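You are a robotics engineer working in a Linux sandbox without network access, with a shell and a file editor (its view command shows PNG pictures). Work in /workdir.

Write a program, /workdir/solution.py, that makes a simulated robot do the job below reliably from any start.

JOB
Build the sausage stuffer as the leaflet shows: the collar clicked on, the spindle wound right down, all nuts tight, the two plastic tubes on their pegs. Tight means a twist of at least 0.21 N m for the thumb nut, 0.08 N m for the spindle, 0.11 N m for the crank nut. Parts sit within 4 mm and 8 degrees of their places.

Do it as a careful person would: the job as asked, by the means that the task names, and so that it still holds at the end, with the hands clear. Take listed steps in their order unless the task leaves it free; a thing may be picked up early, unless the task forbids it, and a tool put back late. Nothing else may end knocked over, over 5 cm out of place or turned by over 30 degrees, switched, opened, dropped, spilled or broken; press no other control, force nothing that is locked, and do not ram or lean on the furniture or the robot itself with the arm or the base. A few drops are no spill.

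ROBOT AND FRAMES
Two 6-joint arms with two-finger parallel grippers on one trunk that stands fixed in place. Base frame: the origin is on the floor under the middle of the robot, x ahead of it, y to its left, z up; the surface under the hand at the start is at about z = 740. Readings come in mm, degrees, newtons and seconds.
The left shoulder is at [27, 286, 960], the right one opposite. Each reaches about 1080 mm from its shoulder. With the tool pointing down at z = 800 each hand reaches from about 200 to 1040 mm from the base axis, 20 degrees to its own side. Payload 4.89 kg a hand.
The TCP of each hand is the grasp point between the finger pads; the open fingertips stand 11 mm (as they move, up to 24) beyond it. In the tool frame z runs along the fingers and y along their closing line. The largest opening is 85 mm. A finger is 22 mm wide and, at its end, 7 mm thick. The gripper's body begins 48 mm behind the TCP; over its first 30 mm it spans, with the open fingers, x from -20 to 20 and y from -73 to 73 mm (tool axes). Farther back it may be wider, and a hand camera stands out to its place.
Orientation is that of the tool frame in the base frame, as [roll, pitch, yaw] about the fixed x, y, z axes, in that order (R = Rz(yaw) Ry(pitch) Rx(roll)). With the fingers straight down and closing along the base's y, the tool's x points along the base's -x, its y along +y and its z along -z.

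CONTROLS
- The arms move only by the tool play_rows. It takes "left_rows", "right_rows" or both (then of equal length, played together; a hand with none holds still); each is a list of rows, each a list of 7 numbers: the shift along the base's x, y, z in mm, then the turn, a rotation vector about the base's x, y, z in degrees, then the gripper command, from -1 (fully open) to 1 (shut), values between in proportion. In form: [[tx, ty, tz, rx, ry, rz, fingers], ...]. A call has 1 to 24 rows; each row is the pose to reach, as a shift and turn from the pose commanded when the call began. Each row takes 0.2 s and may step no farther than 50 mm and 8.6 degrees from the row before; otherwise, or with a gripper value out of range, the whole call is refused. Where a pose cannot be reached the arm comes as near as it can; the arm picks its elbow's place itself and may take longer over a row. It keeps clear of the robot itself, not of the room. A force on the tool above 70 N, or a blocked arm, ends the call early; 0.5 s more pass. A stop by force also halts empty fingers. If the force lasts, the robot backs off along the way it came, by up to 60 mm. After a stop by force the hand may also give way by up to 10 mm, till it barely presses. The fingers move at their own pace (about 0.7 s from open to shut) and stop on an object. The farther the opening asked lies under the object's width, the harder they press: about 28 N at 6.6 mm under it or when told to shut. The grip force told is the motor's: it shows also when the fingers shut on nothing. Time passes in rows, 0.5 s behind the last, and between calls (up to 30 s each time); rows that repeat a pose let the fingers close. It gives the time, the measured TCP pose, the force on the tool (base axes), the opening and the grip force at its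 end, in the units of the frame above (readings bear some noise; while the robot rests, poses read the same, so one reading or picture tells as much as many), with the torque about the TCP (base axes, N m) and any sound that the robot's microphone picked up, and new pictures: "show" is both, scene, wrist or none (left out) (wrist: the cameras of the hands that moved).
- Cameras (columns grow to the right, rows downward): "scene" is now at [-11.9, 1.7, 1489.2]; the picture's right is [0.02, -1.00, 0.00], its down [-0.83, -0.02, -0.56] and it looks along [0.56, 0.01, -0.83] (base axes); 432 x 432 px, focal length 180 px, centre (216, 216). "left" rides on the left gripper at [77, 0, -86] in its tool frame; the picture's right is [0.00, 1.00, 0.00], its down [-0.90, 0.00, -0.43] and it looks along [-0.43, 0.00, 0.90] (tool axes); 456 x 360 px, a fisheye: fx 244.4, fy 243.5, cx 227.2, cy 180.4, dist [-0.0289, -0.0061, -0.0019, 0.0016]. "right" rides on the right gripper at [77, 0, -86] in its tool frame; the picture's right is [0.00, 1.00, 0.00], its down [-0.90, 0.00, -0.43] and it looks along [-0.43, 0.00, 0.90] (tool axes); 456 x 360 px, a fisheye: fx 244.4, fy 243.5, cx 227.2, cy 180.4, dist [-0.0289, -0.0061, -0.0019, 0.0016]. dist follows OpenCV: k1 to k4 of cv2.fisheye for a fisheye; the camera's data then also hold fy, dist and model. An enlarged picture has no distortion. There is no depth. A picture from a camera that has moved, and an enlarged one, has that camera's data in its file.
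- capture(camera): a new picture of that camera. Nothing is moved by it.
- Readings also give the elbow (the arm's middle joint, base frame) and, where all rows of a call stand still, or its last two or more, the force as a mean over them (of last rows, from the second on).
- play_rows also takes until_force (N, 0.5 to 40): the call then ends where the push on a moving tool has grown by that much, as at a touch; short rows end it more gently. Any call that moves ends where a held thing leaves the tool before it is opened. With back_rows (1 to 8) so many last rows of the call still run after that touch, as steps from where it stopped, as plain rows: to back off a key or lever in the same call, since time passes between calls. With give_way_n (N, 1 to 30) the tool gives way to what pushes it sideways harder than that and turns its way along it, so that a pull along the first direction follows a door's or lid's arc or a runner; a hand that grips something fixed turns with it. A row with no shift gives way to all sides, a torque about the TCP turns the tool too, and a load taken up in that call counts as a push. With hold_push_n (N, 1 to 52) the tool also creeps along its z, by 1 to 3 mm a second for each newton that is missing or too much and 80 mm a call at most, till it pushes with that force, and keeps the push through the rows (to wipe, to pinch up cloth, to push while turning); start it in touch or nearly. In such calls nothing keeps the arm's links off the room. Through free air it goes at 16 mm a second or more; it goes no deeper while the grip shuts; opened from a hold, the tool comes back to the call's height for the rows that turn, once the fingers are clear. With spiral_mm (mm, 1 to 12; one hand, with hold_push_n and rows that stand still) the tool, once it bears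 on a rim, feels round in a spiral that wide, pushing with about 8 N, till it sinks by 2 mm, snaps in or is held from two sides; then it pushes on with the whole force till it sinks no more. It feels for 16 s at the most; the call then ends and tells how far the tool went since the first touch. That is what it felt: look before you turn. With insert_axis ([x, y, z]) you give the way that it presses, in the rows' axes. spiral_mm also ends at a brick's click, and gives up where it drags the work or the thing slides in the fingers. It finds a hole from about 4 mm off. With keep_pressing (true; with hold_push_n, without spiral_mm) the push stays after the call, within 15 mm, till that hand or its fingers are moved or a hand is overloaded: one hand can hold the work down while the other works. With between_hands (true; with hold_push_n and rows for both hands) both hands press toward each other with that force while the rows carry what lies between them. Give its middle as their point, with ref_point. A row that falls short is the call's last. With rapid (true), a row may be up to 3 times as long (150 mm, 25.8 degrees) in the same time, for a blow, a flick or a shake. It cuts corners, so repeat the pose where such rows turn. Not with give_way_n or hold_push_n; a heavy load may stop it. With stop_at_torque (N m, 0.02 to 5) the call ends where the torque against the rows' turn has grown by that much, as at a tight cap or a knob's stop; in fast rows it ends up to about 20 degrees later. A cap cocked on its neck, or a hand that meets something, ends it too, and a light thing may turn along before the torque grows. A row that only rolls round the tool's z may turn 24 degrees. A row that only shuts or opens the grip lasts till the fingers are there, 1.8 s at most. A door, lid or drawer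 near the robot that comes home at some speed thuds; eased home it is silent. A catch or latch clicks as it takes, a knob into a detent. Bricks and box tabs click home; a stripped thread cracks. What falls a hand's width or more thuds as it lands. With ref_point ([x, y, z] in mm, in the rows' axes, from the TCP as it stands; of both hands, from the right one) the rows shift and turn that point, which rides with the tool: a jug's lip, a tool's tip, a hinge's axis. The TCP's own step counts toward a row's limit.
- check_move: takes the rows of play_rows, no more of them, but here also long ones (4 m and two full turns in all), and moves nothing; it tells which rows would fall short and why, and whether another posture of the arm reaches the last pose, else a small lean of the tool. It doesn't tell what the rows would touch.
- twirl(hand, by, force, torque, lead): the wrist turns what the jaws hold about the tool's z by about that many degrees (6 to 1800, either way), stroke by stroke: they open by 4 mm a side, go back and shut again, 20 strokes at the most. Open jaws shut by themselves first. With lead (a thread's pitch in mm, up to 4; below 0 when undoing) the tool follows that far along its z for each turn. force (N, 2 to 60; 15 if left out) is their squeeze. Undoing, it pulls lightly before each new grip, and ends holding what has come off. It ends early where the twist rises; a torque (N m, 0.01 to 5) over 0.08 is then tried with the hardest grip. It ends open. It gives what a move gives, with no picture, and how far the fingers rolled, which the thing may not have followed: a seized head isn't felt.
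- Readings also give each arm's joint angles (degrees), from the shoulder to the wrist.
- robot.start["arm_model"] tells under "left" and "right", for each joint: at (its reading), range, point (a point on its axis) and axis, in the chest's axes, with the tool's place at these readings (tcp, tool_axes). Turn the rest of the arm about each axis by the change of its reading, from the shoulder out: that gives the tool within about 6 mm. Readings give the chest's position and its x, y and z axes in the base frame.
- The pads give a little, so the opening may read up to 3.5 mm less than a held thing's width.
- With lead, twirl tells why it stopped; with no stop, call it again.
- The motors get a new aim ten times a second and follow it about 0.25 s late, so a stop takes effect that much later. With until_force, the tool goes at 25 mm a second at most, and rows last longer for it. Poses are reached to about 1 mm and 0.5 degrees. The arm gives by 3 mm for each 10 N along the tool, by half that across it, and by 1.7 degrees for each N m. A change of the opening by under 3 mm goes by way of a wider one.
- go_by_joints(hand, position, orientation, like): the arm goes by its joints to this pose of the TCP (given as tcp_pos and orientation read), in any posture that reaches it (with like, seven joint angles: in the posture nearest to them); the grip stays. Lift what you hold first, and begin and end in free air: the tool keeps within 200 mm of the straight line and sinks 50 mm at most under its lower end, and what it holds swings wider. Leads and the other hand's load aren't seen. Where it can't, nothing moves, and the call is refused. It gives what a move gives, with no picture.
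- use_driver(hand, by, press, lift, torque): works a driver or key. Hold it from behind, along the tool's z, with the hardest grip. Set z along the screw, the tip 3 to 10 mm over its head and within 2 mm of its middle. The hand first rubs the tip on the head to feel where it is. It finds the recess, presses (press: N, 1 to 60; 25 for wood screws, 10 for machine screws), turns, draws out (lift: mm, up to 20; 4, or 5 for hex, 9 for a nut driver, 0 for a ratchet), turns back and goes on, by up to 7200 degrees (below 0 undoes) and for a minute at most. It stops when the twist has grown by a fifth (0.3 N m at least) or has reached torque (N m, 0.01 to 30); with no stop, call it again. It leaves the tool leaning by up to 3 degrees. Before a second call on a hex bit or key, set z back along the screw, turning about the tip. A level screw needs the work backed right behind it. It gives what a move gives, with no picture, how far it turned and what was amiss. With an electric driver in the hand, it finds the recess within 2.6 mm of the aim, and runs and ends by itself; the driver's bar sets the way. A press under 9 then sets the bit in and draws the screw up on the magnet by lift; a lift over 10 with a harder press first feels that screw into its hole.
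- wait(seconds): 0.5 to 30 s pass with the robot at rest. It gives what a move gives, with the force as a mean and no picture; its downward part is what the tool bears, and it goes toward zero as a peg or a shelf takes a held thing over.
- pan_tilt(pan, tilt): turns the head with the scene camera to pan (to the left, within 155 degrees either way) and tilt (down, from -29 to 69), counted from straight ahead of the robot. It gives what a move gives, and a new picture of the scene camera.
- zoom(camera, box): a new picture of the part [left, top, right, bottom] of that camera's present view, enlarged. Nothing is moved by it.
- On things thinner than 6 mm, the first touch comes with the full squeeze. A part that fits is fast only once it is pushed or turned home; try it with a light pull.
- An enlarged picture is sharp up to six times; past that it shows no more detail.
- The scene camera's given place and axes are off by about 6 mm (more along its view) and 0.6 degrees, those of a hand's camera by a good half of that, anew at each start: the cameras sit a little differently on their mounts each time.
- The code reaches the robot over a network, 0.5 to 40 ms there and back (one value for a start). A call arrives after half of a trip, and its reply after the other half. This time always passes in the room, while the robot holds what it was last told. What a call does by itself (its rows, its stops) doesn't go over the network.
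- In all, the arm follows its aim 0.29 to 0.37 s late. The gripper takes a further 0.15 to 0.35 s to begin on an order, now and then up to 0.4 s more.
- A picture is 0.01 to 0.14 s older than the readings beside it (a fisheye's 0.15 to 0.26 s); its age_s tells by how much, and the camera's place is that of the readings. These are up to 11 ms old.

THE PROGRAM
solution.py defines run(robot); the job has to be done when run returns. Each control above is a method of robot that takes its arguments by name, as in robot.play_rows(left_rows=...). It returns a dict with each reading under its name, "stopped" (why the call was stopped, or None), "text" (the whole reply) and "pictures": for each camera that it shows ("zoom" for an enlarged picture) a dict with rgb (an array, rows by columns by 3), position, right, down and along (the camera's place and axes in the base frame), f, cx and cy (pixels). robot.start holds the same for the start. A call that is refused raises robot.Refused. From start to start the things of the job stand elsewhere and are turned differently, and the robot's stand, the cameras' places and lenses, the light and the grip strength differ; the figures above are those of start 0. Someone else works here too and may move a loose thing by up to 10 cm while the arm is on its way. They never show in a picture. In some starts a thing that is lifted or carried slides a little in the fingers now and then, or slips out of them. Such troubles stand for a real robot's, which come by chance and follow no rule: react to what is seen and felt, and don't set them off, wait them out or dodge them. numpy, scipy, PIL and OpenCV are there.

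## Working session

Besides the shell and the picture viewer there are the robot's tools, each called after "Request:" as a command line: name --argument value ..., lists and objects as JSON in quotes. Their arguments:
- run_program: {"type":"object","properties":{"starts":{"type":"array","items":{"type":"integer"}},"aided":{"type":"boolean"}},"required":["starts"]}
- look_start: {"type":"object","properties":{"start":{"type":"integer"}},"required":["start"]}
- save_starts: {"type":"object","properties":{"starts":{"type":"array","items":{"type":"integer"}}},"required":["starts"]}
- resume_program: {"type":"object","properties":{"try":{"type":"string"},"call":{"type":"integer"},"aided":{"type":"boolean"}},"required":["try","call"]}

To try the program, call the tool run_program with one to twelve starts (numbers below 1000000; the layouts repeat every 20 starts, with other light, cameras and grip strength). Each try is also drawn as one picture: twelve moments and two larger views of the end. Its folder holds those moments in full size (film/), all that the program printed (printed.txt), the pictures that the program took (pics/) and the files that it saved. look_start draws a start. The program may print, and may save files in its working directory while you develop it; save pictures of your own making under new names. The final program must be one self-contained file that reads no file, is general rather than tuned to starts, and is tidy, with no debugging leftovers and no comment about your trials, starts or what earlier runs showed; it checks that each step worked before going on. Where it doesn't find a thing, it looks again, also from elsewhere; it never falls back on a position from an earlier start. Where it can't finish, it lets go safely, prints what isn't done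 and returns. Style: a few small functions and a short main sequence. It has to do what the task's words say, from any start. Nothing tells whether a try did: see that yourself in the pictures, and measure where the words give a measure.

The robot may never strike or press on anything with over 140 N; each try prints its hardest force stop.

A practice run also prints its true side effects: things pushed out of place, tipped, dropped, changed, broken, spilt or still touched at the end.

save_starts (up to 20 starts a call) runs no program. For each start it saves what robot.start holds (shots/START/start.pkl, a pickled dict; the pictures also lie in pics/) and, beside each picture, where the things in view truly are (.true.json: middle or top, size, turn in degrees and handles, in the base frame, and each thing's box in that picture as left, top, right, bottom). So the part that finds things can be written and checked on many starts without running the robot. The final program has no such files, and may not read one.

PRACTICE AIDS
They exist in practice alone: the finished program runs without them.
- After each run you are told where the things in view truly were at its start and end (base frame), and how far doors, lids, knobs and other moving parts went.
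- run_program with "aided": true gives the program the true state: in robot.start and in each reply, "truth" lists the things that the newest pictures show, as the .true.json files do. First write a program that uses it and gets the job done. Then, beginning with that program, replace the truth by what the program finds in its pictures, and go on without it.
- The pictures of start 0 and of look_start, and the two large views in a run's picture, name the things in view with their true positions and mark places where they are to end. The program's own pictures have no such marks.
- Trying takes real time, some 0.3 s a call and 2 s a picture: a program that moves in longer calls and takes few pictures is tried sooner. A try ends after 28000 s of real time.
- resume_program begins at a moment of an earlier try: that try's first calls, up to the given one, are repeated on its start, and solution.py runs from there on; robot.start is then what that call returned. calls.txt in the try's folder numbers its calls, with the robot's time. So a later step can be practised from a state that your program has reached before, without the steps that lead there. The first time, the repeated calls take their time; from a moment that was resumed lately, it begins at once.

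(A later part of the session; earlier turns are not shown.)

```bash
cd /workdir && wc -l src/*.py && ls dev runs | head -100
```

```text
  246 src/a_geometry.py
   64 src/b_parts.py
  147 src/c_vision.py
  177 src/d_finding.py
  276 src/e_robot.py
  159 src/f_things.py
  214 src/g_bench.py
  177 src/h_choosing.py
  370 src/i_work.py
 1830 total
dev:
cal2.pkl
cams2.pkl
cams2f.pkl
cams3.pkl
colours.pkl
e1.py
e2.py
e3.py
e4.py
each.sh
ed.py
found0.pkl
found10.pkl
frames.pkl
jointfit.py
leaf.pkl
lib0.py
log.py
par.sh
set.pkl
shapes.py
show.py
slips.py
t_base.py
t_buried.py
t_count.py
t_deck.py
t_drop.py
t_fork.py
t_guise.py
t_home.py
t_load.py
t_parts.py
t_plan.py
t_restart.py
t_survey.py
t_why.py
threads.py
tools.py
wrap.py
x1.py
x2.py
x_waggle.py

runs:
002_start1
003_start0
004_start0
005_start0
006_start1
006_start10
006_start2
006_start3
006_start4
006_start5
006_start6
006_start7
006_start8
006_start9
007_start11
007_start12
007_start13
007_start14
007_start15
007_start16
007_start17
007_start18
007_start19
008_start2
009_start2
010_start0
010_start1
010_start2
010_start3
011_start3
012_start100
012_start101
012_start102
012_start103
012_start104
012_start105
012_start106
012_start107
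012_start108
012_start109
012_start110
012_start111
013_start3
014_start100
014_start101
014_start102
014_start104
014_start105
014_start106
014_start107
014_start108
014_start109
014_start110
015_start111
```

```bash
cd /workdir && cat src/e_robot.py src/f_things.py
```

```text
# ---------------------------------------------------------------- room to move

def fingertip(opening):
    """How far the fingertips stand beyond the TCP."""
    return np.sqrt(57 ** 2 - (opening / 2 - 5) ** 2) - 32.5


ACROSS = turn("xyz", 90, 0, 90)
WRIST = (block("black", 40, 84, 0, 0, -100, -48, spacing=4), rod("black", (38, -150), (38, -100), spacing=5),
         block("black", 24, 28, -43, 0, -122, -83, spacing=4))
HOUSING = Model(block("black", 60, 28, 65, 0, -112, -80, spacing=4))


@functools.cache
def gripper(opening):
    inner, tip = opening / 2, fingertip(opening)
    pad = [(inner, tip), (inner + 7, tip), (inner + 7, tip - 38), (inner, tip - 38)]
    back = [(inner + 6, tip - 6), (inner + 13.5, tip - 9), (inner + 13.5, tip - 38), (inner + 6, tip - 38)]
    links = [(inner, tip - 38), (inner + 18, tip - 36), (inner + 30, tip - 45), (max(inner + 30, 62), -64),
             (68, -92), (12, -92), (12, -48)]
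    return Model(*WRIST, *(Solid("black", np.multiply(outline, (side, 1)), span=(-half, half), at=ACROSS, spacing=fine)
                           for outline, half, fine in ((pad, 11, 2), (back, 7.5, 3), (links, 19.5, 4))
                           for side in SIDES))


class Terrain:
    """The height of the things on the table, in cells of 1 mm."""
    CORNER, SIZE = np.array([100, -900]), (1100, 1700)

    def __init__(self, shapes, table):
        self.heights, self.grown = np.zeros(self.SIZE, np.uint16), {}
        self.table = table
        for model, pose in shapes:
            points = apply(pose, model.skin)
            np.maximum.at(self.heights, self.cells(points), (10 * (points[:, 2] - table)).clip(0).astype(np.uint16))

    def cells(self, points):
        return tuple(np.rint(points[:, :2] - self.CORNER).astype(int).clip(0, np.subtract(self.SIZE, 1)).T)

    def room(self, points, margin):
        """How far the points could sink, with everything grown sideways by the margin."""
        if margin not in self.grown:
            kernel = cv2.getStructuringElement(cv2.MORPH_ELLIPSE if 2 < margin < 10 else cv2.MORPH_RECT,
                                               (2 * margin + 1,) * 2)
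            self.grown[margin] = cv2.dilate(self.heights, kernel)
        return (points[:, 2] - self.table - self.grown[margin][self.cells(points)] / 10).min()


class Arm:
    """The joints of one arm."""
    SPARE = (10, 10, -1, 3, 10, 10, 6)
    BALL = 60 * unit(np.array([way for way in itertools.product((-1, 0, 1), repeat=3) if any(way)], float))

    def __init__(self, start, name):
        chain, chest = start["arm_model"][name], pose_of(start["chest position"], np.transpose(start["chest axes"]))
        self.rest, self.limits = np.array(chain["at"]), np.array(chain["range"])
        self.points, self.axes = apply(chest, chain["point"]), np.array(chain["axis"]) @ chest[:3, :3].T
        self.tool = chest @ pose_of(chain["tcp"], np.transpose(chain["tool_axes"]))
        self.shoulder, self.walls = self.points[0], np.full(2, np.inf)

    def forward(self, joints):
        """The tool's pose, and a point and the axis of each joint."""
        carried, points, axes = np.eye(4), [], []
        for point, axis, change in zip(self.points, self.axes, joints - self.rest):
            points.append(apply(carried, point))
            axes.append(carried[:3, :3] @ axis)
            turned = cv2.Rodrigues(axis * np.radians(change))[0]
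            carried = carried @ pose_of(point - turned @ point, turned)
        return carried @ self.tool, np.array(points), np.array(axes)

    def inverse(self, pose):
        """The joint angles for a pose, or None if it is not comfortably within reach."""
        joints = self.rest.copy()
        for _ in range(25):
            tool, points, axes = self.forward(joints)
            error = step_to(tool, pose)
            if norm(error) < 0.2:
                joints[6] = (joints[6] + 180) % 360 - 180
                spare = np.minimum(joints - self.limits[:, 0], self.limits[:, 1] - joints)
                at_ease = (spare >= self.SPARE).all() and 25 < joints[5] < 155
                return joints if at_ease and self.leeway(joints) > 12 else None
            jacobian = np.hstack([np.radians(np.cross(axes, tool[:3, 3] - points)), axes]).T
            step = np.linalg.lstsq(jacobian, error, rcond=None)[0]
            joints += step * min(1, 25 / np.abs(step[:6]).max())
        return None

    def skin(self, joints):
        """Points round the forearm and the wrist."""
        tool, points, _ = self.forward(joints)
        points = np.vstack([points[3:6], apply(tool, (0, 0, -230))])
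        middles = np.vstack([np.linspace(a, b, int(norm(b - a) / 40) + 2) for a, b in zip(points, points[1:])])
        return (middles[:, None] + self.BALL).reshape(-1, 3)

    def leeway(self, joints):
        """How far the arm is from the walls ahead and on the right."""
        return (self.walls - self.skin(joints)[:, :2] * (1, -1)).min()


# ---------------------------------------------------------------- a hand

TOUCH = 4.0


class Trouble(Exception):
    """Something did not go as planned."""


def between(start, end, pace=45.0, swing=8.0):
    """Poses that lead straight from one pose to another, in steps of at most `pace` mm and `swing` degrees."""
    step = step_to(start, end)
    count = int(max(norm(step[:3]) / pace, norm(step[3:]) / swing)) + 1
    return [nudged(start, step * k / count) for k in range(1, count + 1)]


class Hand:
    """One arm with its gripper and its camera."""
    SIGHT = turn("y", -10)

    def __init__(self, robot, name):
        self.robot, self.name, self.side = robot, name, 1 if name == "left" else -1
        self.arm, self.lens = Arm(robot.start, name), robot.start["pictures"][name]
        self.read(robot.start)
        self.mount, self.error = inv(self.pose) @ camera_pose(self.lens), np.zeros(7)
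        self.asked, self.white = self.opening, None
        self.load = self.grip = self.held = None
        self.snapped = False
        self.refused = []       # poses to which the robot would not take the tool

    def read(self, reply):
        position, orientation, self.opening, self.force, self.joints = (
            np.array(reply[f"{self.name}_{key}"])[()]
            for key in ("tcp_pos", "orientation", "opening", "wrist_force", "joint angles"))
        self.pose = shift(*position) @ turn("xyz", *orientation)
        self.stopped, self.force = reply["stopped"], reply.get(f"{self.name}_mean force", self.force)
        if "heard" in reply["text"] and "snap" in reply["text"]:
            self.snapped = True

    def rows(self, origin, poses):
        command = float(np.clip(1 - self.asked / 42.5, -1, 1))
        steps = np.array([step_to(origin, pose) for pose in poses])
        for before, step in zip(steps, steps[1:]):
            step[3:] = min(step[3:], step[3:] - 360 * unit(step[3:]), key=lambda turned: norm(turned - before[3:]))
        return {f"{self.name}_rows": [[*step.tolist(), command] for step in steps]}

    def reaches(self, route, then):
        """Whether the robot itself agrees that the arm can follow the route and then go through some more poses."""
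        some = [*route[::-(len(route) // (24 - len(then)) + 1)][::-1], *then]
        try:
            return "fall short" not in self.robot.check_move(**self.rows(self.pose, some))["text"]
        except self.robot.Refused:
            return False

    def play(self, poses, **options):
        """Goes through the poses, and tells whether it got to the last."""
        origin = self.pose
        for first in range(0, len(poses), 24):
            batch = poses[first:first + 24]
            self.read(self.robot.play_rows(**self.rows(origin, batch), **options))
            if self.load and abs(self.opening - self.held) > min(5, 0.6 * self.held):
                self.load.last_seen, self.load = self.pose @ self.load.in_hand, None
                raise Trouble("it has slipped out of the fingers")
            if self.stopped:
                return False
            if "hold_push_n" not in options and norm(step_to(self.pose, batch[-1])) > 8:
                raise Trouble(f"the {self.name} hand fell short of its aim")
            origin = batch[-1]
        return True

    def move(self, goal, pace=45.0, **options):
        return self.play(between(self.pose, goal, pace), **options)

    def slide(self, way, pace, **options):
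        return self.move(shift(*way) @ self.pose, pace, **options)

    def press(self, way, force, rows=6, **options):
        self.play([self.pose] * rows, hold_push_n=force, insert_axis=unit(way).tolist(), **options)

    def roll(self, joint, **options):
        """Turns the tool about its own axis until the last joint reads so."""
        change = joint - self.joints[6]
        steps = np.linspace(0, change, int(abs(change) / 20) + 2)[1:]
        return self.play([self.pose @ turn("z", a) for a in steps], **options)

    def twirl(self, **options):
        """Turns what the fingers hold, stroke by stroke. Returns how far, and whether it has become tight."""
        reply = self.robot.twirl(hand=self.name, **options)
        self.read(reply)
        self.asked = self.opening
        return float(reply["fingers rolled"]), "rose to the torque" in (self.stopped or "")

    def settle(self, goal, point=np.zeros(3), axis=None):
        """Corrects the pose until a point of the tool lies on the line through its goal along the axis."""
        axis = goal[:3, 2] if axis is None else axis
        for attempt in range(6):
            miss = apply(goal, point) - apply(self.pose, point)
            askew = norm(step_to(self.pose, goal)[3:]) > 0.45 + 0.1 * attempt
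            if not askew and norm(np.cross(miss, axis)) < 0.4 + 0.05 * attempt and abs(miss @ axis) < 2:
                return
            if not self.move(goal if askew else shift(*miss) @ self.pose, 5, until_force=TOUCH):
                return

    def follow(self, poses):
        if not self.play(poses):
            raise Trouble(f"the {self.name} hand was stopped: {self.stopped}")

    def fingers(self, opening):
        self.asked = opening
        self.play([self.pose] * 2)

    def skin(self, pose):
        """Points on the gripper and on what it holds."""
        skins = [gripper(round(self.opening)).skin, HOUSING.skin]
        if self.load:
            skins.append(apply(self.load.in_hand, self.load.model.skin))
        return apply(pose, np.vstack(skins)[::5])

    def route(self, goal, terrain, *then):
        """Poses that lead up, across and down to the goal, clear of the terrain; None if there are none.

        The arm must also be able to go on through the poses `then`.
        """
        for height in min(self.pose[2, 3], goal[2, 3]) + np.arange(0, 400, 20):
            ends = [shift(z=max(height - pose[2, 3], 0)) @ pose for pose in (self.pose, goal)]
            if min(terrain.room(self.skin(pose), 20) for pose in ends) < 12:
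                continue
            first, last = (self.arm.inverse(pose) for pose in ends)
            if last is None:
                return None
            first = self.joints if first is None else first
            postures = np.linspace(first, last, int(np.abs(last - first).max() / 1.5) + 2)
            across = [self.arm.forward(joints)[0] for joints in postures]
            if all(terrain.room(np.vstack([self.skin(pose), self.arm.skin(joints)]), 20) > 11
                   and self.arm.leeway(joints) >= min(0, self.arm.leeway(first))
                   for pose, joints in zip(across[::2], postures[::2])):
                route = [*between(self.pose, ends[0]), *thinned(across), *between(ends[1], goal)]
                if self.reaches(route, then):
                    return [*route, goal, goal]
                self.refused += then[:1]
                break
        return None

    def travel(self, goal, terrain):
        route = self.route(goal, terrain)
        if route is None:
            raise Trouble(f"the {self.name} hand finds no way")
        self.follow(route)

    def vantage(self, point, distance, bearing, tilt):
        """The pose from which the camera sees the point past the fingers, looking along the bearing."""
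        axes = turn("z", bearing) @ turn("y", -tilt) @ DOWN @ inv(self.SIGHT)
        return shift(*point) @ axes @ shift(*(-self.mount[:3, 3] - distance * self.SIGHT[:3, 2]))

    def view(self, point, radius):
        """An enlarged picture of what lies within the radius of the point."""
        lens, local = self.lens, apply(inv(self.pose @ self.mount), point)
        off_axis = np.radians(angle(local, UP))
        bent = off_axis * np.polyval([*lens["dist"][::-1], 1], off_axis ** 2)
        size = np.array(lens["rgb"].shape[1::-1])
        half = np.clip(lens["f"] * np.arctan(radius / norm(local)), size[0] / 12, size[1] / 2)
        middle = np.clip([lens["cx"], lens["cy"]] + lens["f"] * bent * unit(local[:2]), half, size - half)
        picture = self.robot.zoom(camera=self.name, box=[*(middle - half), *(middle + half)])["pictures"]["zoom"]
        screens = [(gripper(round(self.opening)), self.pose)]
        if self.load:
            screens.append((self.load.model, self.pose @ self.load.in_hand))
        return View({**picture, "position": apply(self.pose, self.mount[:3, 3])}, self.error, screens)


def thinned(poses):
    """As few of the poses as keep each step within what a row may take."""
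    kept = poses[:1]
    for pose, following in zip(poses[1:], poses[2:]):
        if len(between(kept[-1], following)) > 1:
            kept.append(pose)
    return kept + poses[-1:]


# ---------------------------------------------------------------- the parts, their grips and their places

ROUND = range(0, 360, 15)
UPRIGHT = np.eye(4)
BOTH = (0, 180)


@dataclasses.dataclass(eq=False)
class Grip:
    """The tool's pose on a part, the opening that it comes with and the part's width there."""
    pose: np.ndarray
    opening: float
    width: float
    cost: float
    firm: bool      # whether it will do for putting the part in
    grope: float    # how much farther a shallow grip goes, unless the fingertips meet the ground

    @property
    def holding(self):
        return max(self.width - 9, 0)

    @property
    def parting(self):
        return min(self.width + 7, 85)


def grips(width, point, depths, leans=(0,), spins=(0,), flips=(0,), cost=0.0, firm=True, about=UPRIGHT, aside=0.0):
    """Grips whose fingertips reach so deep beyond a point of the part, leaned about the line on which they close."""
    axes = [about @ turn("z", spin) @ shift(*point) @ turn("y", lean) @ turn("z", flip) @ DOWN
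            for lean in leans for spin in spins for flip in flips]
    return [Grip(pose @ shift(aside, 0, depth - fingertip(width)), min(width + gap, 85), width,
                 cost + more + 1.5 * rank, firm, np.clip(5 - depth, 0, 4))
            for rank, depth in enumerate(depths) for pose in axes for gap, more in ((14, 0), (7, 1.5))]


def leaned(width, point, most=105, cost=6.0, firm=False, **options):
    """Second-best grips, down to one with a corner of the pads, for a part that has fallen or is hard to get at."""
    holds = ((0, 5), (7, 4), (-7, 4), (9, 2), (-9, 2), (10.5, -0.5), (-10.5, -0.5))
    return [grip for aside, depth in holds for grip in
            grips(width, point, [depth], range(-most, most + 1, 15), cost=cost + 5 - depth, firm=firm, aside=aside,
                  **options)]


def tipped(*degrees, axis="y"):
    return [turn(axis, degree) for degree in degrees]


def spun(rest, angles=ROUND):
    return [turn("z", a) @ rest for a in angles]


def either_way_up(height):
    return [UPRIGHT, shift(z=2 * height) @ DOWN]


@dataclasses.dataclass(eq=False)
class Thing:
    name: str
    model: Model
    pose: np.ndarray = None


@dataclasses.dataclass(eq=False)
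class Part(Thing):
    side: int = 1                   # the board on which to look first, and the hand that puts it in
    home: np.ndarray = None         # its holder on that board
    rests: list = (UPRIGHT,)        # the ways in which it may lie, the best first
    topples: list = ()              # ways in which it can be let go to fall upright
    turns: tuple = ROUND            # turns about its z that leave it the same
    guises: list = ()               # changes of its pose that only a detail tells apart
    detail: Model = None
    grips: list = ()
    host: Thing = None              # the thing that guides it
    seat: np.ndarray = None         # its place, from the host's axis and the table; it goes in along its -z
    entry: float = 0.0              # how far from its place it first meets the others
    drop: float = 0.0               # how far above its place the fingers let it go, or its thread begins
    pitch: float = 0.0
    torque: float = 0.0
    sag: float = 0.0                # how much more it may tilt until its nut presses it flat
    in_hand: np.ndarray = None
    last_seen: np.ndarray = None
    lain: tuple = ()                # the spots where it has been put down for a while
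    tries: int = 0                  # how often it has been offered to its place since it was gripped
    doubted: bool = False           # whether the fingers have just failed to find it where it was seen
    fast: bool = False              # whether it has clicked or become tight
    placed: bool = False


def leaflet_parts(base):
    """The parts in the order of the leaflet."""
    def plastic_tube(name, model, width, side):
        return Part(name, model, side=-1, rests=tipped(0, -98), host=base, seat=shift(-68, 73 * side, DECK),
                    entry=15.5, grips=grips(width, (0, 0, 84.7), [26]) + leaned(width, (0, 0, 54), firm=True))

    barrel = Part("barrel", BARREL, rests=tipped(0, 90), turns=(0,), host=base, seat=shift(z=DECK), entry=16.5,
                  guises=spun(UPRIGHT, range(0, 360, 4)), detail=Model(BARREL.solids[1]),
                  grips=grips(3.5, (0, 44, 84.7), [28], spins=ROUND, flips=BOTH))
    piston = Part("piston", PISTON, home=shift(112.7, 74.4, 8), rests=tipped(0, -111), host=barrel,
                  seat=shift(z=20), entry=81, grips=grips(15.7, (0, 0, 91.6), [26]) + leaned(15.7, (0, 0, 58)))
    bridge = Part("bridge", BRIDGE, side=-1, rests=tipped(0, 90, 180), turns=BOTH, host=base, seat=shift(z=141.2),
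                  topples=tipped(40, -40) + tipped(60, -60, axis="x"), entry=30,
                  guises=either_way_up(5.85), detail=Model(BRIDGE.solids[1]),
                  grips=[grip for y in range(-60, 61, 20) for grip in
                         grips(29.8, (y, 0, 11.7), (9.5, 7, 5), spins=[90], cost=abs(y) / 15)]
                  + grips(26.8, (0, 0, 18.8), [6], spins=range(0, 180, 30), cost=6)
                  + leaned(29.8, (65, 0, 5.85), 180, spins=(90, 270), cost=9)
                  + grips(11.7, (0, 0, 0), [4], flips=BOTH, cost=9, firm=False, about=shift(0, 30, 5.85) @ ACROSS))
    spindle = Part("spindle", SPINDLE, side=-1, rests=tipped(0, -83), host=bridge, seat=shift(z=113.6),
                   entry=46.6, drop=46.6, pitch=12, torque=0.2, guises=spun(UPRIGHT, range(0, 90, 2)), detail=SQUARE,
                   grips=grips(29.3, (0, 0, 75), [12]) + leaned(29.3, (0, 0, 68), 135))
    return [
        barrel,
        Part("steel tube", STEEL_TUBE, home=shift(-47.5, -106, 26) @ SPOUTWARD, rests=tipped(-95, 0),
             host=barrel, seat=shift(-49.5, 0, 34.4) @ SPOUTWARD, entry=22,
             grips=grips(20, (0, 0, 50), [6.5], [90], flips=BOTH) + leaned(20, (0, 0, 55), 120, flips=BOTH)),
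        Part("fork", FORK, home=shift(21, -85.7, 8), rests=tipped(90, 0), turns=BOTH, host=base,
             seat=shift(-57.65, 0, DECK), entry=20,
             grips=grips(58.8, (0, 0, 57.6), [12]) + leaned(58.8, (0, 0, 44), 120, firm=True)),
        piston,
        Part("seal", SEAL, host=barrel, seat=shift(z=27.4), entry=73.5, drop=72,
             grips=grips(8.5, (0, 37.4, 7.8), [5], flips=BOTH) + leaned(8.5, (0, 37.4, 4), 30, flips=BOTH)),
        Part("seal plate", PLATE, rests=tipped(0, 180), topples=tipped(45, 60, 70), host=piston, seat=shift(z=37),
             entry=74.5, drop=18.5, guises=either_way_up(1.35), detail=Model(rod("steel", (13.85, 2.7), (13.85, 17.8))),
             grips=grips(27.7, (0, 0, 17.8), [9]) + leaned(27.7, (0, 0, 14), 30)
             + leaned(77.2, (0, 0, 1.35), 180, cost=9)),
        Part("collar", COLLAR, rests=tipped(0, -90), topples=tipped(30), host=piston, seat=shift(z=55), entry=56.5,
             drop=5, grips=grips(26.6, (0, 0, 13.6), (8, 6)) + leaned(26.6, (0, 0, 6.8))),
        *(Part("spacer", SPACER, side=-1, home=shift(125.3, 76.7 + 27.5 * side, 8), rests=tipped(-90, 0),
               host=base, seat=shift(0, ROD_Y * side, DECK), entry=155.3,
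               grips=grips(15.8, (0, 0, 124.7), [28]) + leaned(15.8, (0, 0, 85), firm=True)
               + leaned(15.8, (0, 0, 62), cost=8, firm=True)) for side in SIDES),
        bridge,
        *(Part("washer", WASHER, side=-1, home=shift(-19.5, 76.7 + 27.5 * side, 16), host=base,
               seat=shift(0, ROD_Y * side, 153), entry=18.5, drop=3.5, sag=6,
               grips=grips(21, (0, 0, 2.9), [4.9]) + grips(21, (0, 0, 2.9), [1.4], cost=5)
               + leaned(21, (0, 0, 1.5), 30, cost=8)) for side in SIDES),
        *(Part("thumb nut", THUMB_NUT, side=-1, rests=tipped(0, -35, -90, 180), host=base,
               seat=shift(0, ROD_Y * side, 155.9), entry=15.5, drop=7, pitch=1, torque=0.32,
               guises=either_way_up(9.65), detail=Model(rod("brass", (7.6, 0), (7.6, 4.7), spacing=1)),
               grips=grips(29.4, (0, 0, 14.6), (9, 7)) + leaned(29.4, (0, 0, 9.6), 180)) for side in SIDES),
        spindle,
        Part("crank", CRANK, side=-1, rests=tipped(0, 90, -90, axis="x") + tipped(-154), turns=(0,), host=spindle,
             topples=tipped(-40) + tipped(30, -30, axis="x"), seat=shift(z=188.6) @ turn("z", -90), entry=11.6, sag=6,
             grips=grips(26.6, (0, 0, 11.5), (9, 7), flips=BOTH) + grips(24, (25, 0, 11.5), (9, 7), flips=BOTH, cost=2)
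             + leaned(24, (25, 0, 6), 180, flips=BOTH)
             + grips(17.8, (0, 0, 34), [12], spins=range(0, 360, 30), cost=6, firm=False, about=shift(60.2))
             + leaned(17.8, (0, 0, 34), spins=(90, 270), cost=9, about=shift(60.2))),
        Part("crank nut", CRANK_NUT, side=-1, rests=tipped(0, -90, 180), topples=tipped(30), host=spindle,
             seat=shift(z=200.1), entry=11.2, drop=7, pitch=1, torque=0.17,
             guises=either_way_up(7.9), detail=Model(rod("black", (3.9, 0), (3.9, 10), spacing=1)),
             grips=grips(25.9, (0, 0, 15.8), (12, 9)) + leaned(25.9, (0, 0, 8), 180)),
        plastic_tube("white tube", WHITE_TUBE, 14.8, 1),
        plastic_tube("black tube", BLACK_TUBE, 10.1, -1)]


SEARCH_ORDER = (PISTON, STEEL_TUBE, FORK, SPACER, WASHER, BARREL, SEAL, PLATE, COLLAR, BRIDGE, CRANK, BLACK_TUBE,
                THUMB_NUT, CRANK_NUT, WHITE_TUBE, SPINDLE)
```

```bash
cd /workdir && cat src/g_bench.py src/h_choosing.py
```

```text
# ---------------------------------------------------------------- what stands where

TABLE = 740.0
FLAT = np.array([3, 3, 0, 0, 0, 10])
ON_TABLE = np.array([30, 30, 0.01, 0.01, 0.01, 30])
CLUTTER = Model(block("white", 700, 1300, 0, 0, 135, 140, spacing=12))
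BODY = Model(BARREL.solids[0])
SEEN, CLEAR = 0.3, 0.47


def overturned(rest):
    return rest[2, 2] < -0.6


def best_place(model, attitudes, middle, reach, levels, clues, grain, slack):
    candidates = scan(model, attitudes, middle[:2] - reach, middle[:2] + reach, levels, clues, grain)
    return max((climb(model, pose, clues, slack) for pose in candidates), key=lambda found: found[0])


def whiteness(views):
    return np.percentile(np.vstack([view.rgb[::4, ::4].reshape(-1, 3) for view in views]), 80, axis=0)


class Bench:
    """The hands and all that is known of the table."""

    def __init__(self, robot):
        self.robot, self.table = robot, TABLE
        self.hands = {1: Hand(robot, "left"), -1: Hand(robot, "right")}
        self.base, self.leaflet = Thing("base", BASE), Thing("leaflet", LEAFLET)
        self.boards = {1: Thing("left board", LEFT_BOARD), -1: Thing("right board", RIGHT_BOARD)}
        self.unsure = [(CLUTTER, shift(600, 0, TABLE))]     # shapes to keep clear of, where things may be
        self.parts = leaflet_parts(self.base)
        self.troubles = 0                                   # after each, things are looked at from other sides

    def shapes(self, *without):
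        things = [self.base, self.leaflet, *self.boards.values(), *self.parts]
        return [(thing.model, thing.pose) for thing in things if thing.pose is not None and thing not in without]

    def part(self, model):
        return next(part for part in self.parts if part.model is model)

    def terrain(self, *without):
        return Terrain(self.shapes(*without) + self.unsure, self.table)

    def fence(self, pose, ahead, right):
        """Keeps the arms off the walls that stand so far ahead and to the right of a thing."""
        for hand in self.hands.values():
            hand.arm.walls = pose[:2, 3] * (1, -1) + (ahead, right)

    def park(self, hand):
        goal = shift(400, 520 * hand.side, self.table + 350) @ DOWN
        if norm(step_to(hand.pose, goal)) > 10:
            hand.travel(goal, self.terrain())

    def use(self, side):
        self.park(self.hands[-side])
        return self.hands[side]

    def side_of(self, point, usual):
        """The side of the hand that works at a point: near the base, the usual one."""
        return 1 if point[1] - self.base.pose[1, 3] + 110 * usual > 0 else -1

    def holder(self):
        return next((hand for hand in self.hands.values() if hand.load), None)

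    def look(self, hand, point, radius, distance, bearing, tilt):
        """A view of the point from about this distance, bearing and tilt; None if the arm cannot get there."""
        terrain, natural = self.terrain(), heading(point - hand.arm.shoulder)
        offset = (bearing - natural + 180) % 360 - 180
        for share, farther, lean in itertools.product((1, 0.75, 0.5, 0.25, 0), (0, 50, -50, 100), (0, 10, -10, 20)):
            pose = hand.vantage(point, distance + farther, natural + share * offset, tilt + lean)
            if terrain.room(hand.skin(pose), 20) > 12 and hand.arm.inverse(pose) is not None:
                if route := hand.route(pose, terrain):
                    hand.follow(route)
                    return hand.view(point, radius)
        return None

    def looks(self, hand, point, radius, stands):
        return [view for stand in stands if (view := self.look(hand, point, radius, *stand))]

    def look_around(self, hand, point, radius, tilt, asides=(-45, 45)):
        """Views of what lies within the radius of the point, from as many of several sides as are within reach."""
        natural = heading(point - hand.arm.shoulder) + (0, 20, -20)[self.troubles % 3]
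        return self.looks(hand, point, radius, [(185 + radius, natural + aside, tilt) for aside in
                                                sorted(asides, reverse=bool(hand.joints[6] < 0))])

    def clues(self, hand, views, *without):
        grounds = [(thing.model, thing.pose) for thing in (self.base, *self.boards.values()) if thing.pose is not None]
        shapes = self.shapes(self.base, *self.boards.values(), *without) + [(Model(*BASE.solids[1:]), self.base.pose)]
        return [Clues(view, hand.white, grounds, shapes) for view in views]

    def overlook(self):
        """Finds the base and the leaflet with the head camera."""
        def zoom(point, half):
            middle = View(self.robot.capture(camera="scene")["pictures"]["scene"]).project(point)
            return View(self.robot.zoom(camera="scene", box=[*(middle - half), *(middle + half)])["pictures"]["zoom"])

        middle = np.array([600, -50, self.table])
        wide = zoom(middle, 125)
        clues = [Clues(wide, whiteness([wide]))]
        _, pose = best_place(BASE, spun(UPRIGHT, range(0, 360, 10)), middle, (280, 400), [self.table], clues, 8, FLAT)
        close = [Clues(zoom(apply(pose, BASE.middle), 50), whiteness([wide]))]
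        _, self.base.pose = max((climb(BASE, pose @ turn("z", a), close, FLAT) for a in (0, 90, 180, 270)),
                                key=lambda found: found[0])
        self.fence(self.base.pose, 540, 685)
        clues[0].explain(self.shapes())
        behind = self.base.pose[:3, 3] + (300, 0, 0)
        _, self.leaflet.pose = best_place(LEAFLET, spun(UPRIGHT, range(-12, 13, 3)), behind, (150, 250), [self.table],
                                          clues, 6, FLAT)

    def calibrate(self, hand):
        """Measures the hand camera's error, the base and the leaflet in views from all round."""
        middle, rough = self.base.pose[:3, 3] + 40 * UP, self.base.pose
        stands = np.array([(400, 50, 25), (300, 0, 40), (380, -30, 10), (330, -70, 38), (400, -130, 20)])
        views = self.looks(hand, middle, 135, stands * (1, hand.side, 1))
        hand.white = whiteness(views)
        clues = [Clues(view, hand.white) for view in views[::2]]
        _, pose = best_place(BASE, [shift(*-rough[:3, 3]) @ rough @ turn("z", a) for a in (0, 180)], middle, 30,
                             [self.table], clues, 3, FLAT)
        self.base.pose, hand.error = calibrate(BASE, pose, views)
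        self.table = self.base.pose[2, 3]
        self.leaflet.pose, _ = fit(LEAFLET, shift(*(self.base.pose - rough)[:3, 3]) @ self.leaflet.pose, views,
                                   self.shapes(self.leaflet), ON_TABLE, (15, 8, 5, 3))

    def survey(self, hand):
        """Finds the board on this hand's side and the parts on and round it."""
        board, middle = self.boards[hand.side], self.base.pose[:3, 3] + (-10, 285 * hand.side, 10)
        views = self.looks(hand, middle, 310, [(520, bearing * hand.side, 28) for bearing in (-45, 30, 105)])
        _, pose = best_place(board.model, spun(UPRIGHT, range(-12, 13, 3)), middle, 120, [self.table],
                             [Clues(view, hand.white, (), self.shapes()) for view in views], 5, FLAT)
        board.pose, _ = fit(board.model, pose, views, self.shapes(), ON_TABLE, (5, 3, 1.5, 0.8))
        clues = self.clues(hand, views)
        for part in sorted(self.parts, key=lambda part: SEARCH_ORDER.index(part.model)):
            if part.side == hand.side:
                if not self.at_home(part, views):
                    rests = [rest for rest in part.rests if not overturned(rest)]
                    self.find(part, rests, views, clues, board.pose[:3, 3] + (40, 0, 0), (280, 330))
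                for clue in clues:
                    clue.explain([(part.model, part.pose)])

    def at_home(self, part, views):
        """Whether the part has a holder on its board and is seen in it."""
        if part.home is None:
            return False
        part.pose, support = fit(part.model, self.boards[part.side].pose @ part.home, views, self.shapes(part),
                                 FREE / 100, (2, 1.2, 0.8))
        return support > 0.25

    def find(self, part, rests, views, clues, middle, reach):
        """Looks for a part anywhere within reach of the middle, in one of the rests."""
        model, score = BODY if part.model is BARREL else part.model, -np.inf
        for rest in rests:
            if score < 1.9:
                same = abs(rest[2, 2]) > 0.999 and (model is BODY or part.turns is ROUND)
                span = 180 if abs(rest[2, 2]) > 0.999 and 180 in part.turns else 360
                attitudes = spun(rest, [0] if same else np.arange(0, span, min(15, 550 / model.radius)))
                found = best_place(model, attitudes, middle, reach, self.table + np.array([0, 8, 16]), clues,
                                   3 if same else 5, np.array([3, 3, 3, 10, 10, 10]))
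                score, pose = found if found[0] > score else (score, pose)
        part.pose, _ = fit(model, pose, views, self.shapes(part), reaches=(2, 1.2, 0.8))
        if model is BODY:
            part.pose = best_guise(part, part.pose, views, self.shapes(part))

    def search(self, part, last_seen):
        """Finds one likely place for a lost part after another: near where it was, then all over the table."""
        regions = [(last_seen, 130), (self.boards[part.side].pose, 300), (self.base.pose, 200),
                   (self.boards[-part.side].pose, 300)]
        tried = []
        for pose, reach in regions:
            part.pose, middle = None, np.r_[pose[:2, 3], self.table + 10]
            hand = self.use(self.side_of(middle, part.side))
            if views := self.look_around(hand, middle, reach + 20, 28, (-70, 0, 70)):
                clues = self.clues(hand, views)
                for clue in clues:
                    clue.explain(tried)
                self.find(part, part.rests, views, clues, middle, reach)
                tried.append((part.model, part.pose))
                yield [part.pose]

    def measure(self, hand, part, views, guesses, needed):
        """Fits the part to close views, starting from some guesses at its pose. Tells whether it is there."""
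        others, clues = self.shapes(part), self.clues(hand, views, part)
        fits = [fit(part.model, pose, views, others) for pose in guesses]
        if max(support for _, support in fits) < 0.5:
            fits.append(fit(part.model, climb(part.model, guesses[0], clues)[1], views, others))
        pose, _ = max(fits, key=lambda found: found[1])
        if part.model is BARREL and norm((pose - self.base.pose @ part.seat)[:3, 3]) < 4:
            pose = pose_of(pose[:3, 3], self.base.pose[:3, :3])     # down in the ring, its spout is in the gap
        elif part.detail:
            pose = best_guise(part, pose, views, others)
        fits = [fit(part.model, pose @ shift(z=z), views, others, reaches=(1.5, 0.8, 0.4)) for z in (0, -3, 3)]
        pose, support = max(fits, key=lambda found: found[1])
        among_others = norm((pose - self.base.pose)[:2, 3]) < 110
        if (support > needed and coloured(part.model, pose, views, others, hand.white)
                and buried(part.model, pose, others) < 0.2
                and (among_others or rate(part.model, pose[None], clues)[0] > 0.2)):
            part.pose = pose
            return True
        return False

    def follow_base(self, hand):
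        """Finds the base anew, with all that has been built on it."""
        before, built = self.base.pose, [part for part in self.parts if part.placed]
        views = self.look_around(hand, before[:3, 3], 260, 28, (-70, 0, 70))
        clues = [Clues(view, hand.white) for view in views]
        _, pose = best_place(BASE, spun(shift(*-before[:3, 3]) @ before, range(-60, 61, 6)), before[:3, 3], 130,
                             [self.table], clues, 5, FLAT)
        shapes = [(part.model, pose @ inv(before) @ part.pose) for part in built]
        self.base.pose, _ = fit(BASE, pose, views, shapes, ON_TABLE)
        for part in built:
            part.pose = self.base.pose @ inv(before) @ part.pose


# ---------------------------------------------------------------- choosing grips and places

MARGINS = (1, 2, 3, 5, 8, 12)
SPINS = spun(UPRIGHT)


@dataclasses.dataclass(eq=False)
class Place:
    """A pose for a part, the way out of it, and the heights at which the part enters it and is let go."""
    pose: np.ndarray
    out: np.ndarray
    entry: float
    drop: float
    cost: float = 0.0
    final: bool = True
    drawback: callable = float      # works out a further cost

    def above(self, height):
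        return shift(*height * self.out) @ self.pose

    def height(self, pose):
        return (pose - self.pose)[:3, 3] @ self.out

    def misfit(self, pose):
        """How far a pose lies beside the way in (mm) and is tilted (degrees)."""
        return norm(np.cross((pose - self.pose)[:3, 3], self.out)), angle(pose[:3, 2], self.pose[:3, 2])


def seats(bench, part):
    """The part's place on the thing that guides it, in all the turns that leave it the same."""
    host, front = part.host, heading(bench.base.pose[:, 0])
    period = {BASE: 360, BARREL: 360, SPINDLE: 90}.get(host.model, 1)
    front += (heading(host.pose[:, 0]) - front + period / 2) % period - period / 2
    axis = apply(host.pose, (0, 0, host.model.middle[2]))
    seat = shift(*axis[:2], bench.table) @ turn("z", front) @ part.seat
    return [Place(seat @ turn("z", a), seat[:3, 2], part.entry, part.drop) for a in part.turns]


def free_spots(bench, part):
    """A few spots on the boards with room for the part, and how awkward each is."""
    points = np.vstack([apply(pose, model.skin) for model, pose in bench.shapes(part)])
    standing = KDTree(points[points[:, 2] > bench.table + 10, :2])
    radius, found = min(part.model.radius, 45), []
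    grid = list(itertools.product(*(np.arange(radius - half, half - radius, 8) for half in (150, 130)), [8]))
    spots = np.vstack([apply(board.pose, grid) for board in bench.boards.values()])
    room = standing.query(spots[:, :2])[0] - 0.5 * radius
    costs = 3 * np.log(60 / room.clip(1, 60)) + (np.abs(spots[:, 0] - 560) - 100).clip(0) / 15
    costs += 3 * (part.side * (spots[:, 1] - bench.base.pose[1, 3]) < 0) + np.abs(spots[:, 1]) / 500
    costs += 4 * sum(norm(spots[:, :2] - spot, axis=1) < 60 for spot in part.lain)
    for k in np.argsort(costs):
        if room[k] > 3 and len(found) < 4 and all(norm(spots[k] - spot) > 70 for spot, _ in found):
            found.append((spots[k], costs[k]))
    return found


def drawback(bench, terrain, part, pose):
    """Whether there is room for the part to lie so, and how hard it then is to pick it up from its top end."""
    if terrain.room(apply(pose, part.model.skin[::3]), 5) < -1:
        return np.inf
    if pose[2, 2] > 0.2:
        return 0
    hand, middle = bench.hands[bench.side_of(pose[:3, 3], part.side)], apply(pose, part.model.middle) + 10 * UP
    tools = [shift(*middle) @ turn("z", heading(pose[:, 2])) @ turn("y", 40) @ turn("z", flip) @ DOWN @ shift(z=-24)
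             for flip in BOTH]
    return min(12, *(crowding(terrain, tool, 40, 25) + strain(hand, terrain, tool, 60 * UP) for tool in tools))


def sidings(bench, part):
    """Places where the part can be put down for a while, to be out of the way or to be gripped anew."""
    places, spots, terrain = [], free_spots(bench, part), bench.terrain(part)
    flips = spun(UPRIGHT, BOTH if part.turns is BOTH else [0])
    for rest in (rest for rest in [*part.rests, *part.topples] if not overturned(rest)):
        lying, cost = resting(part.model, rest), 10 + angle(rest[2, :3], part.rests[0][2, :3]) / 10
        for (spot, awkward), spin, flip in itertools.product(spots, SPINS, flips):
            pose = shift(*spot) @ spin @ lying @ flip
            places.append(Place(pose, UP, 5, 5, cost + awkward, False,
                                functools.cache(functools.partial(drawback, bench, terrain, part, pose))))
    return places


def with_slack(part, places):
    """The places, and those that allow it also with the part let go higher up, in case it has slid in the fingers."""
    slacks = {True: (0, 3, 6) if part.drop and not part.pitch else (0,), False: (0, 5, 15)}
    return [dataclasses.replace(place, entry=max(place.entry, place.drop + slack), drop=place.drop + slack,
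                                cost=place.cost + slack * (1 if place.final else 3))
            for place in places for slack in slacks[place.final]]


@functools.cache
def swept(wide, narrow):
    """Points on the gripper at a wide opening and on its fingertips at a narrow one, and the room that each needs."""
    tips = gripper(narrow).skin
    skin = np.vstack([tips[tips[:, 2] > fingertip(narrow) - 1], gripper(wide).skin[::2], HOUSING.skin])
    return skin, np.outer(np.clip(-skin[:, 2] / 10, 0, 8), UP)


def leaning(tool):
    tilt = math.degrees(math.acos(max(min(-tool[2, 2], 1), -1)))
    return (tilt / 40) ** 2 + 10 * tool[2, 1] ** 2 if tilt < 95 else np.inf


def grounding(terrain, tool, width):
    """A quick, rough test of whether the gripper would meet anything."""
    skin, needed = swept(round(width), round(width))
    return 0 if terrain.room(apply(tool, skin[::13]) - needed[::13], 2) > -1 else np.inf


def crowding(terrain, tool, wide, narrow):
    """How close the gripper comes to anything beside it, at this pose and on the straight way to it: 0 at best."""
    skin, needed = swept(round(wide), round(narrow))
    points = apply(tool, skin) - needed
    if tool[2, 2] > -0.99:
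        points = np.vstack([points, *(points[::3] - back * tool[:3, 2] for back in (8, 20, 40))])
    cramped = bisect.bisect(MARGINS, False, key=lambda margin: terrain.room(points, margin) < 0.4)
    return 3 * np.log(MARGINS[-1] / MARGINS[cramped - 1]) if cramped else np.inf


def strain(hand, terrain, tool, way):
    """How little the arm likes a pose, and to back away from it by the way: 0 at best."""
    postures = [hand.arm.inverse(end) for end in (tool, shift(*way) @ tool)]
    if any(joints is None for joints in postures) or terrain.room(hand.arm.skin(postures[0]), 12) < 5:
        return np.inf
    return (postures[0][6] / 90) ** 2 + 6 * sum(norm(step_to(tool, pose)) < 14 for pose in hand.refused)


def destinations(hand, terrain, grip, in_hand, places):
    """The places, best first, for a part that is held so."""
    to_tool = inv(in_hand)
    return best_first([(place.above(place.drop) @ to_tool, place) for place in places if grip.firm or not place.final],
                      lambda tool, place: place.cost + leaning(tool),
                      lambda tool, place: grounding(terrain, tool, grip.parting),
                      lambda tool, place: place.drawback(),
                      lambda tool, place: crowding(terrain, tool, grip.parting, grip.width),
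                      lambda tool, place: strain(hand, terrain, tool, (place.entry - place.drop + 20) * place.out))


def approaches(hand, terrain, part, places):
    """The ways, best first, in which the hand can grip the part and bring it to one of the places."""
    least = [min((place.cost for place in places if firm or not place.final), default=np.inf) for firm in (0, 1)]

    @functools.cache
    def onward(grip):
        return next(destinations(hand, terrain, grip, inv(grip.pose), places), (None, np.inf))[1] - least[grip.firm]

    twins = [part.pose @ turn("z", a) for a in part.turns]
    return best_first([(twin @ grip.pose, grip) for twin in twins for grip in part.grips],
                      lambda tool, grip: grip.cost + leaning(tool) + least[grip.firm],
                      lambda tool, grip: grounding(terrain, tool, grip.opening),
                      lambda tool, grip: onward(grip),
                      lambda tool, grip: crowding(terrain, tool, grip.opening, grip.width),
                      lambda tool, grip: strain(hand, terrain, tool, 60 * UP))


def squared(part):
    """The pose of a round part, turned about its axis so that its x points as far up as it can."""
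    if part.turns is not ROUND:
        return part.pose
    return part.pose @ turn("z", heading(part.pose[2, :2] + 0.02 * part.pose[0, :2]))


def loose_near(bench, part, poses, reach):
    """The other loose parts within reach of this one at some poses, the nearest first."""
    tree = KDTree(np.vstack([apply(pose, part.model.skin[::10]) for pose in poses]))
    gaps = {other: tree.query(apply(other.pose, other.model.skin[::10]))[0].min()
            for other in bench.parts if other is not part and not other.placed and other.pose is not None}
    return sorted((other for other in gaps if gaps[other] < reach), key=gaps.get)


def in_the_way(bench, part):
    seat = seats(bench, part)[0]
    return loose_near(bench, part, [seat.pose, seat.above(seat.entry + 18)], 12)


def neighbours(bench, part):
    return loose_near(bench, part, [part.pose], 70)
```

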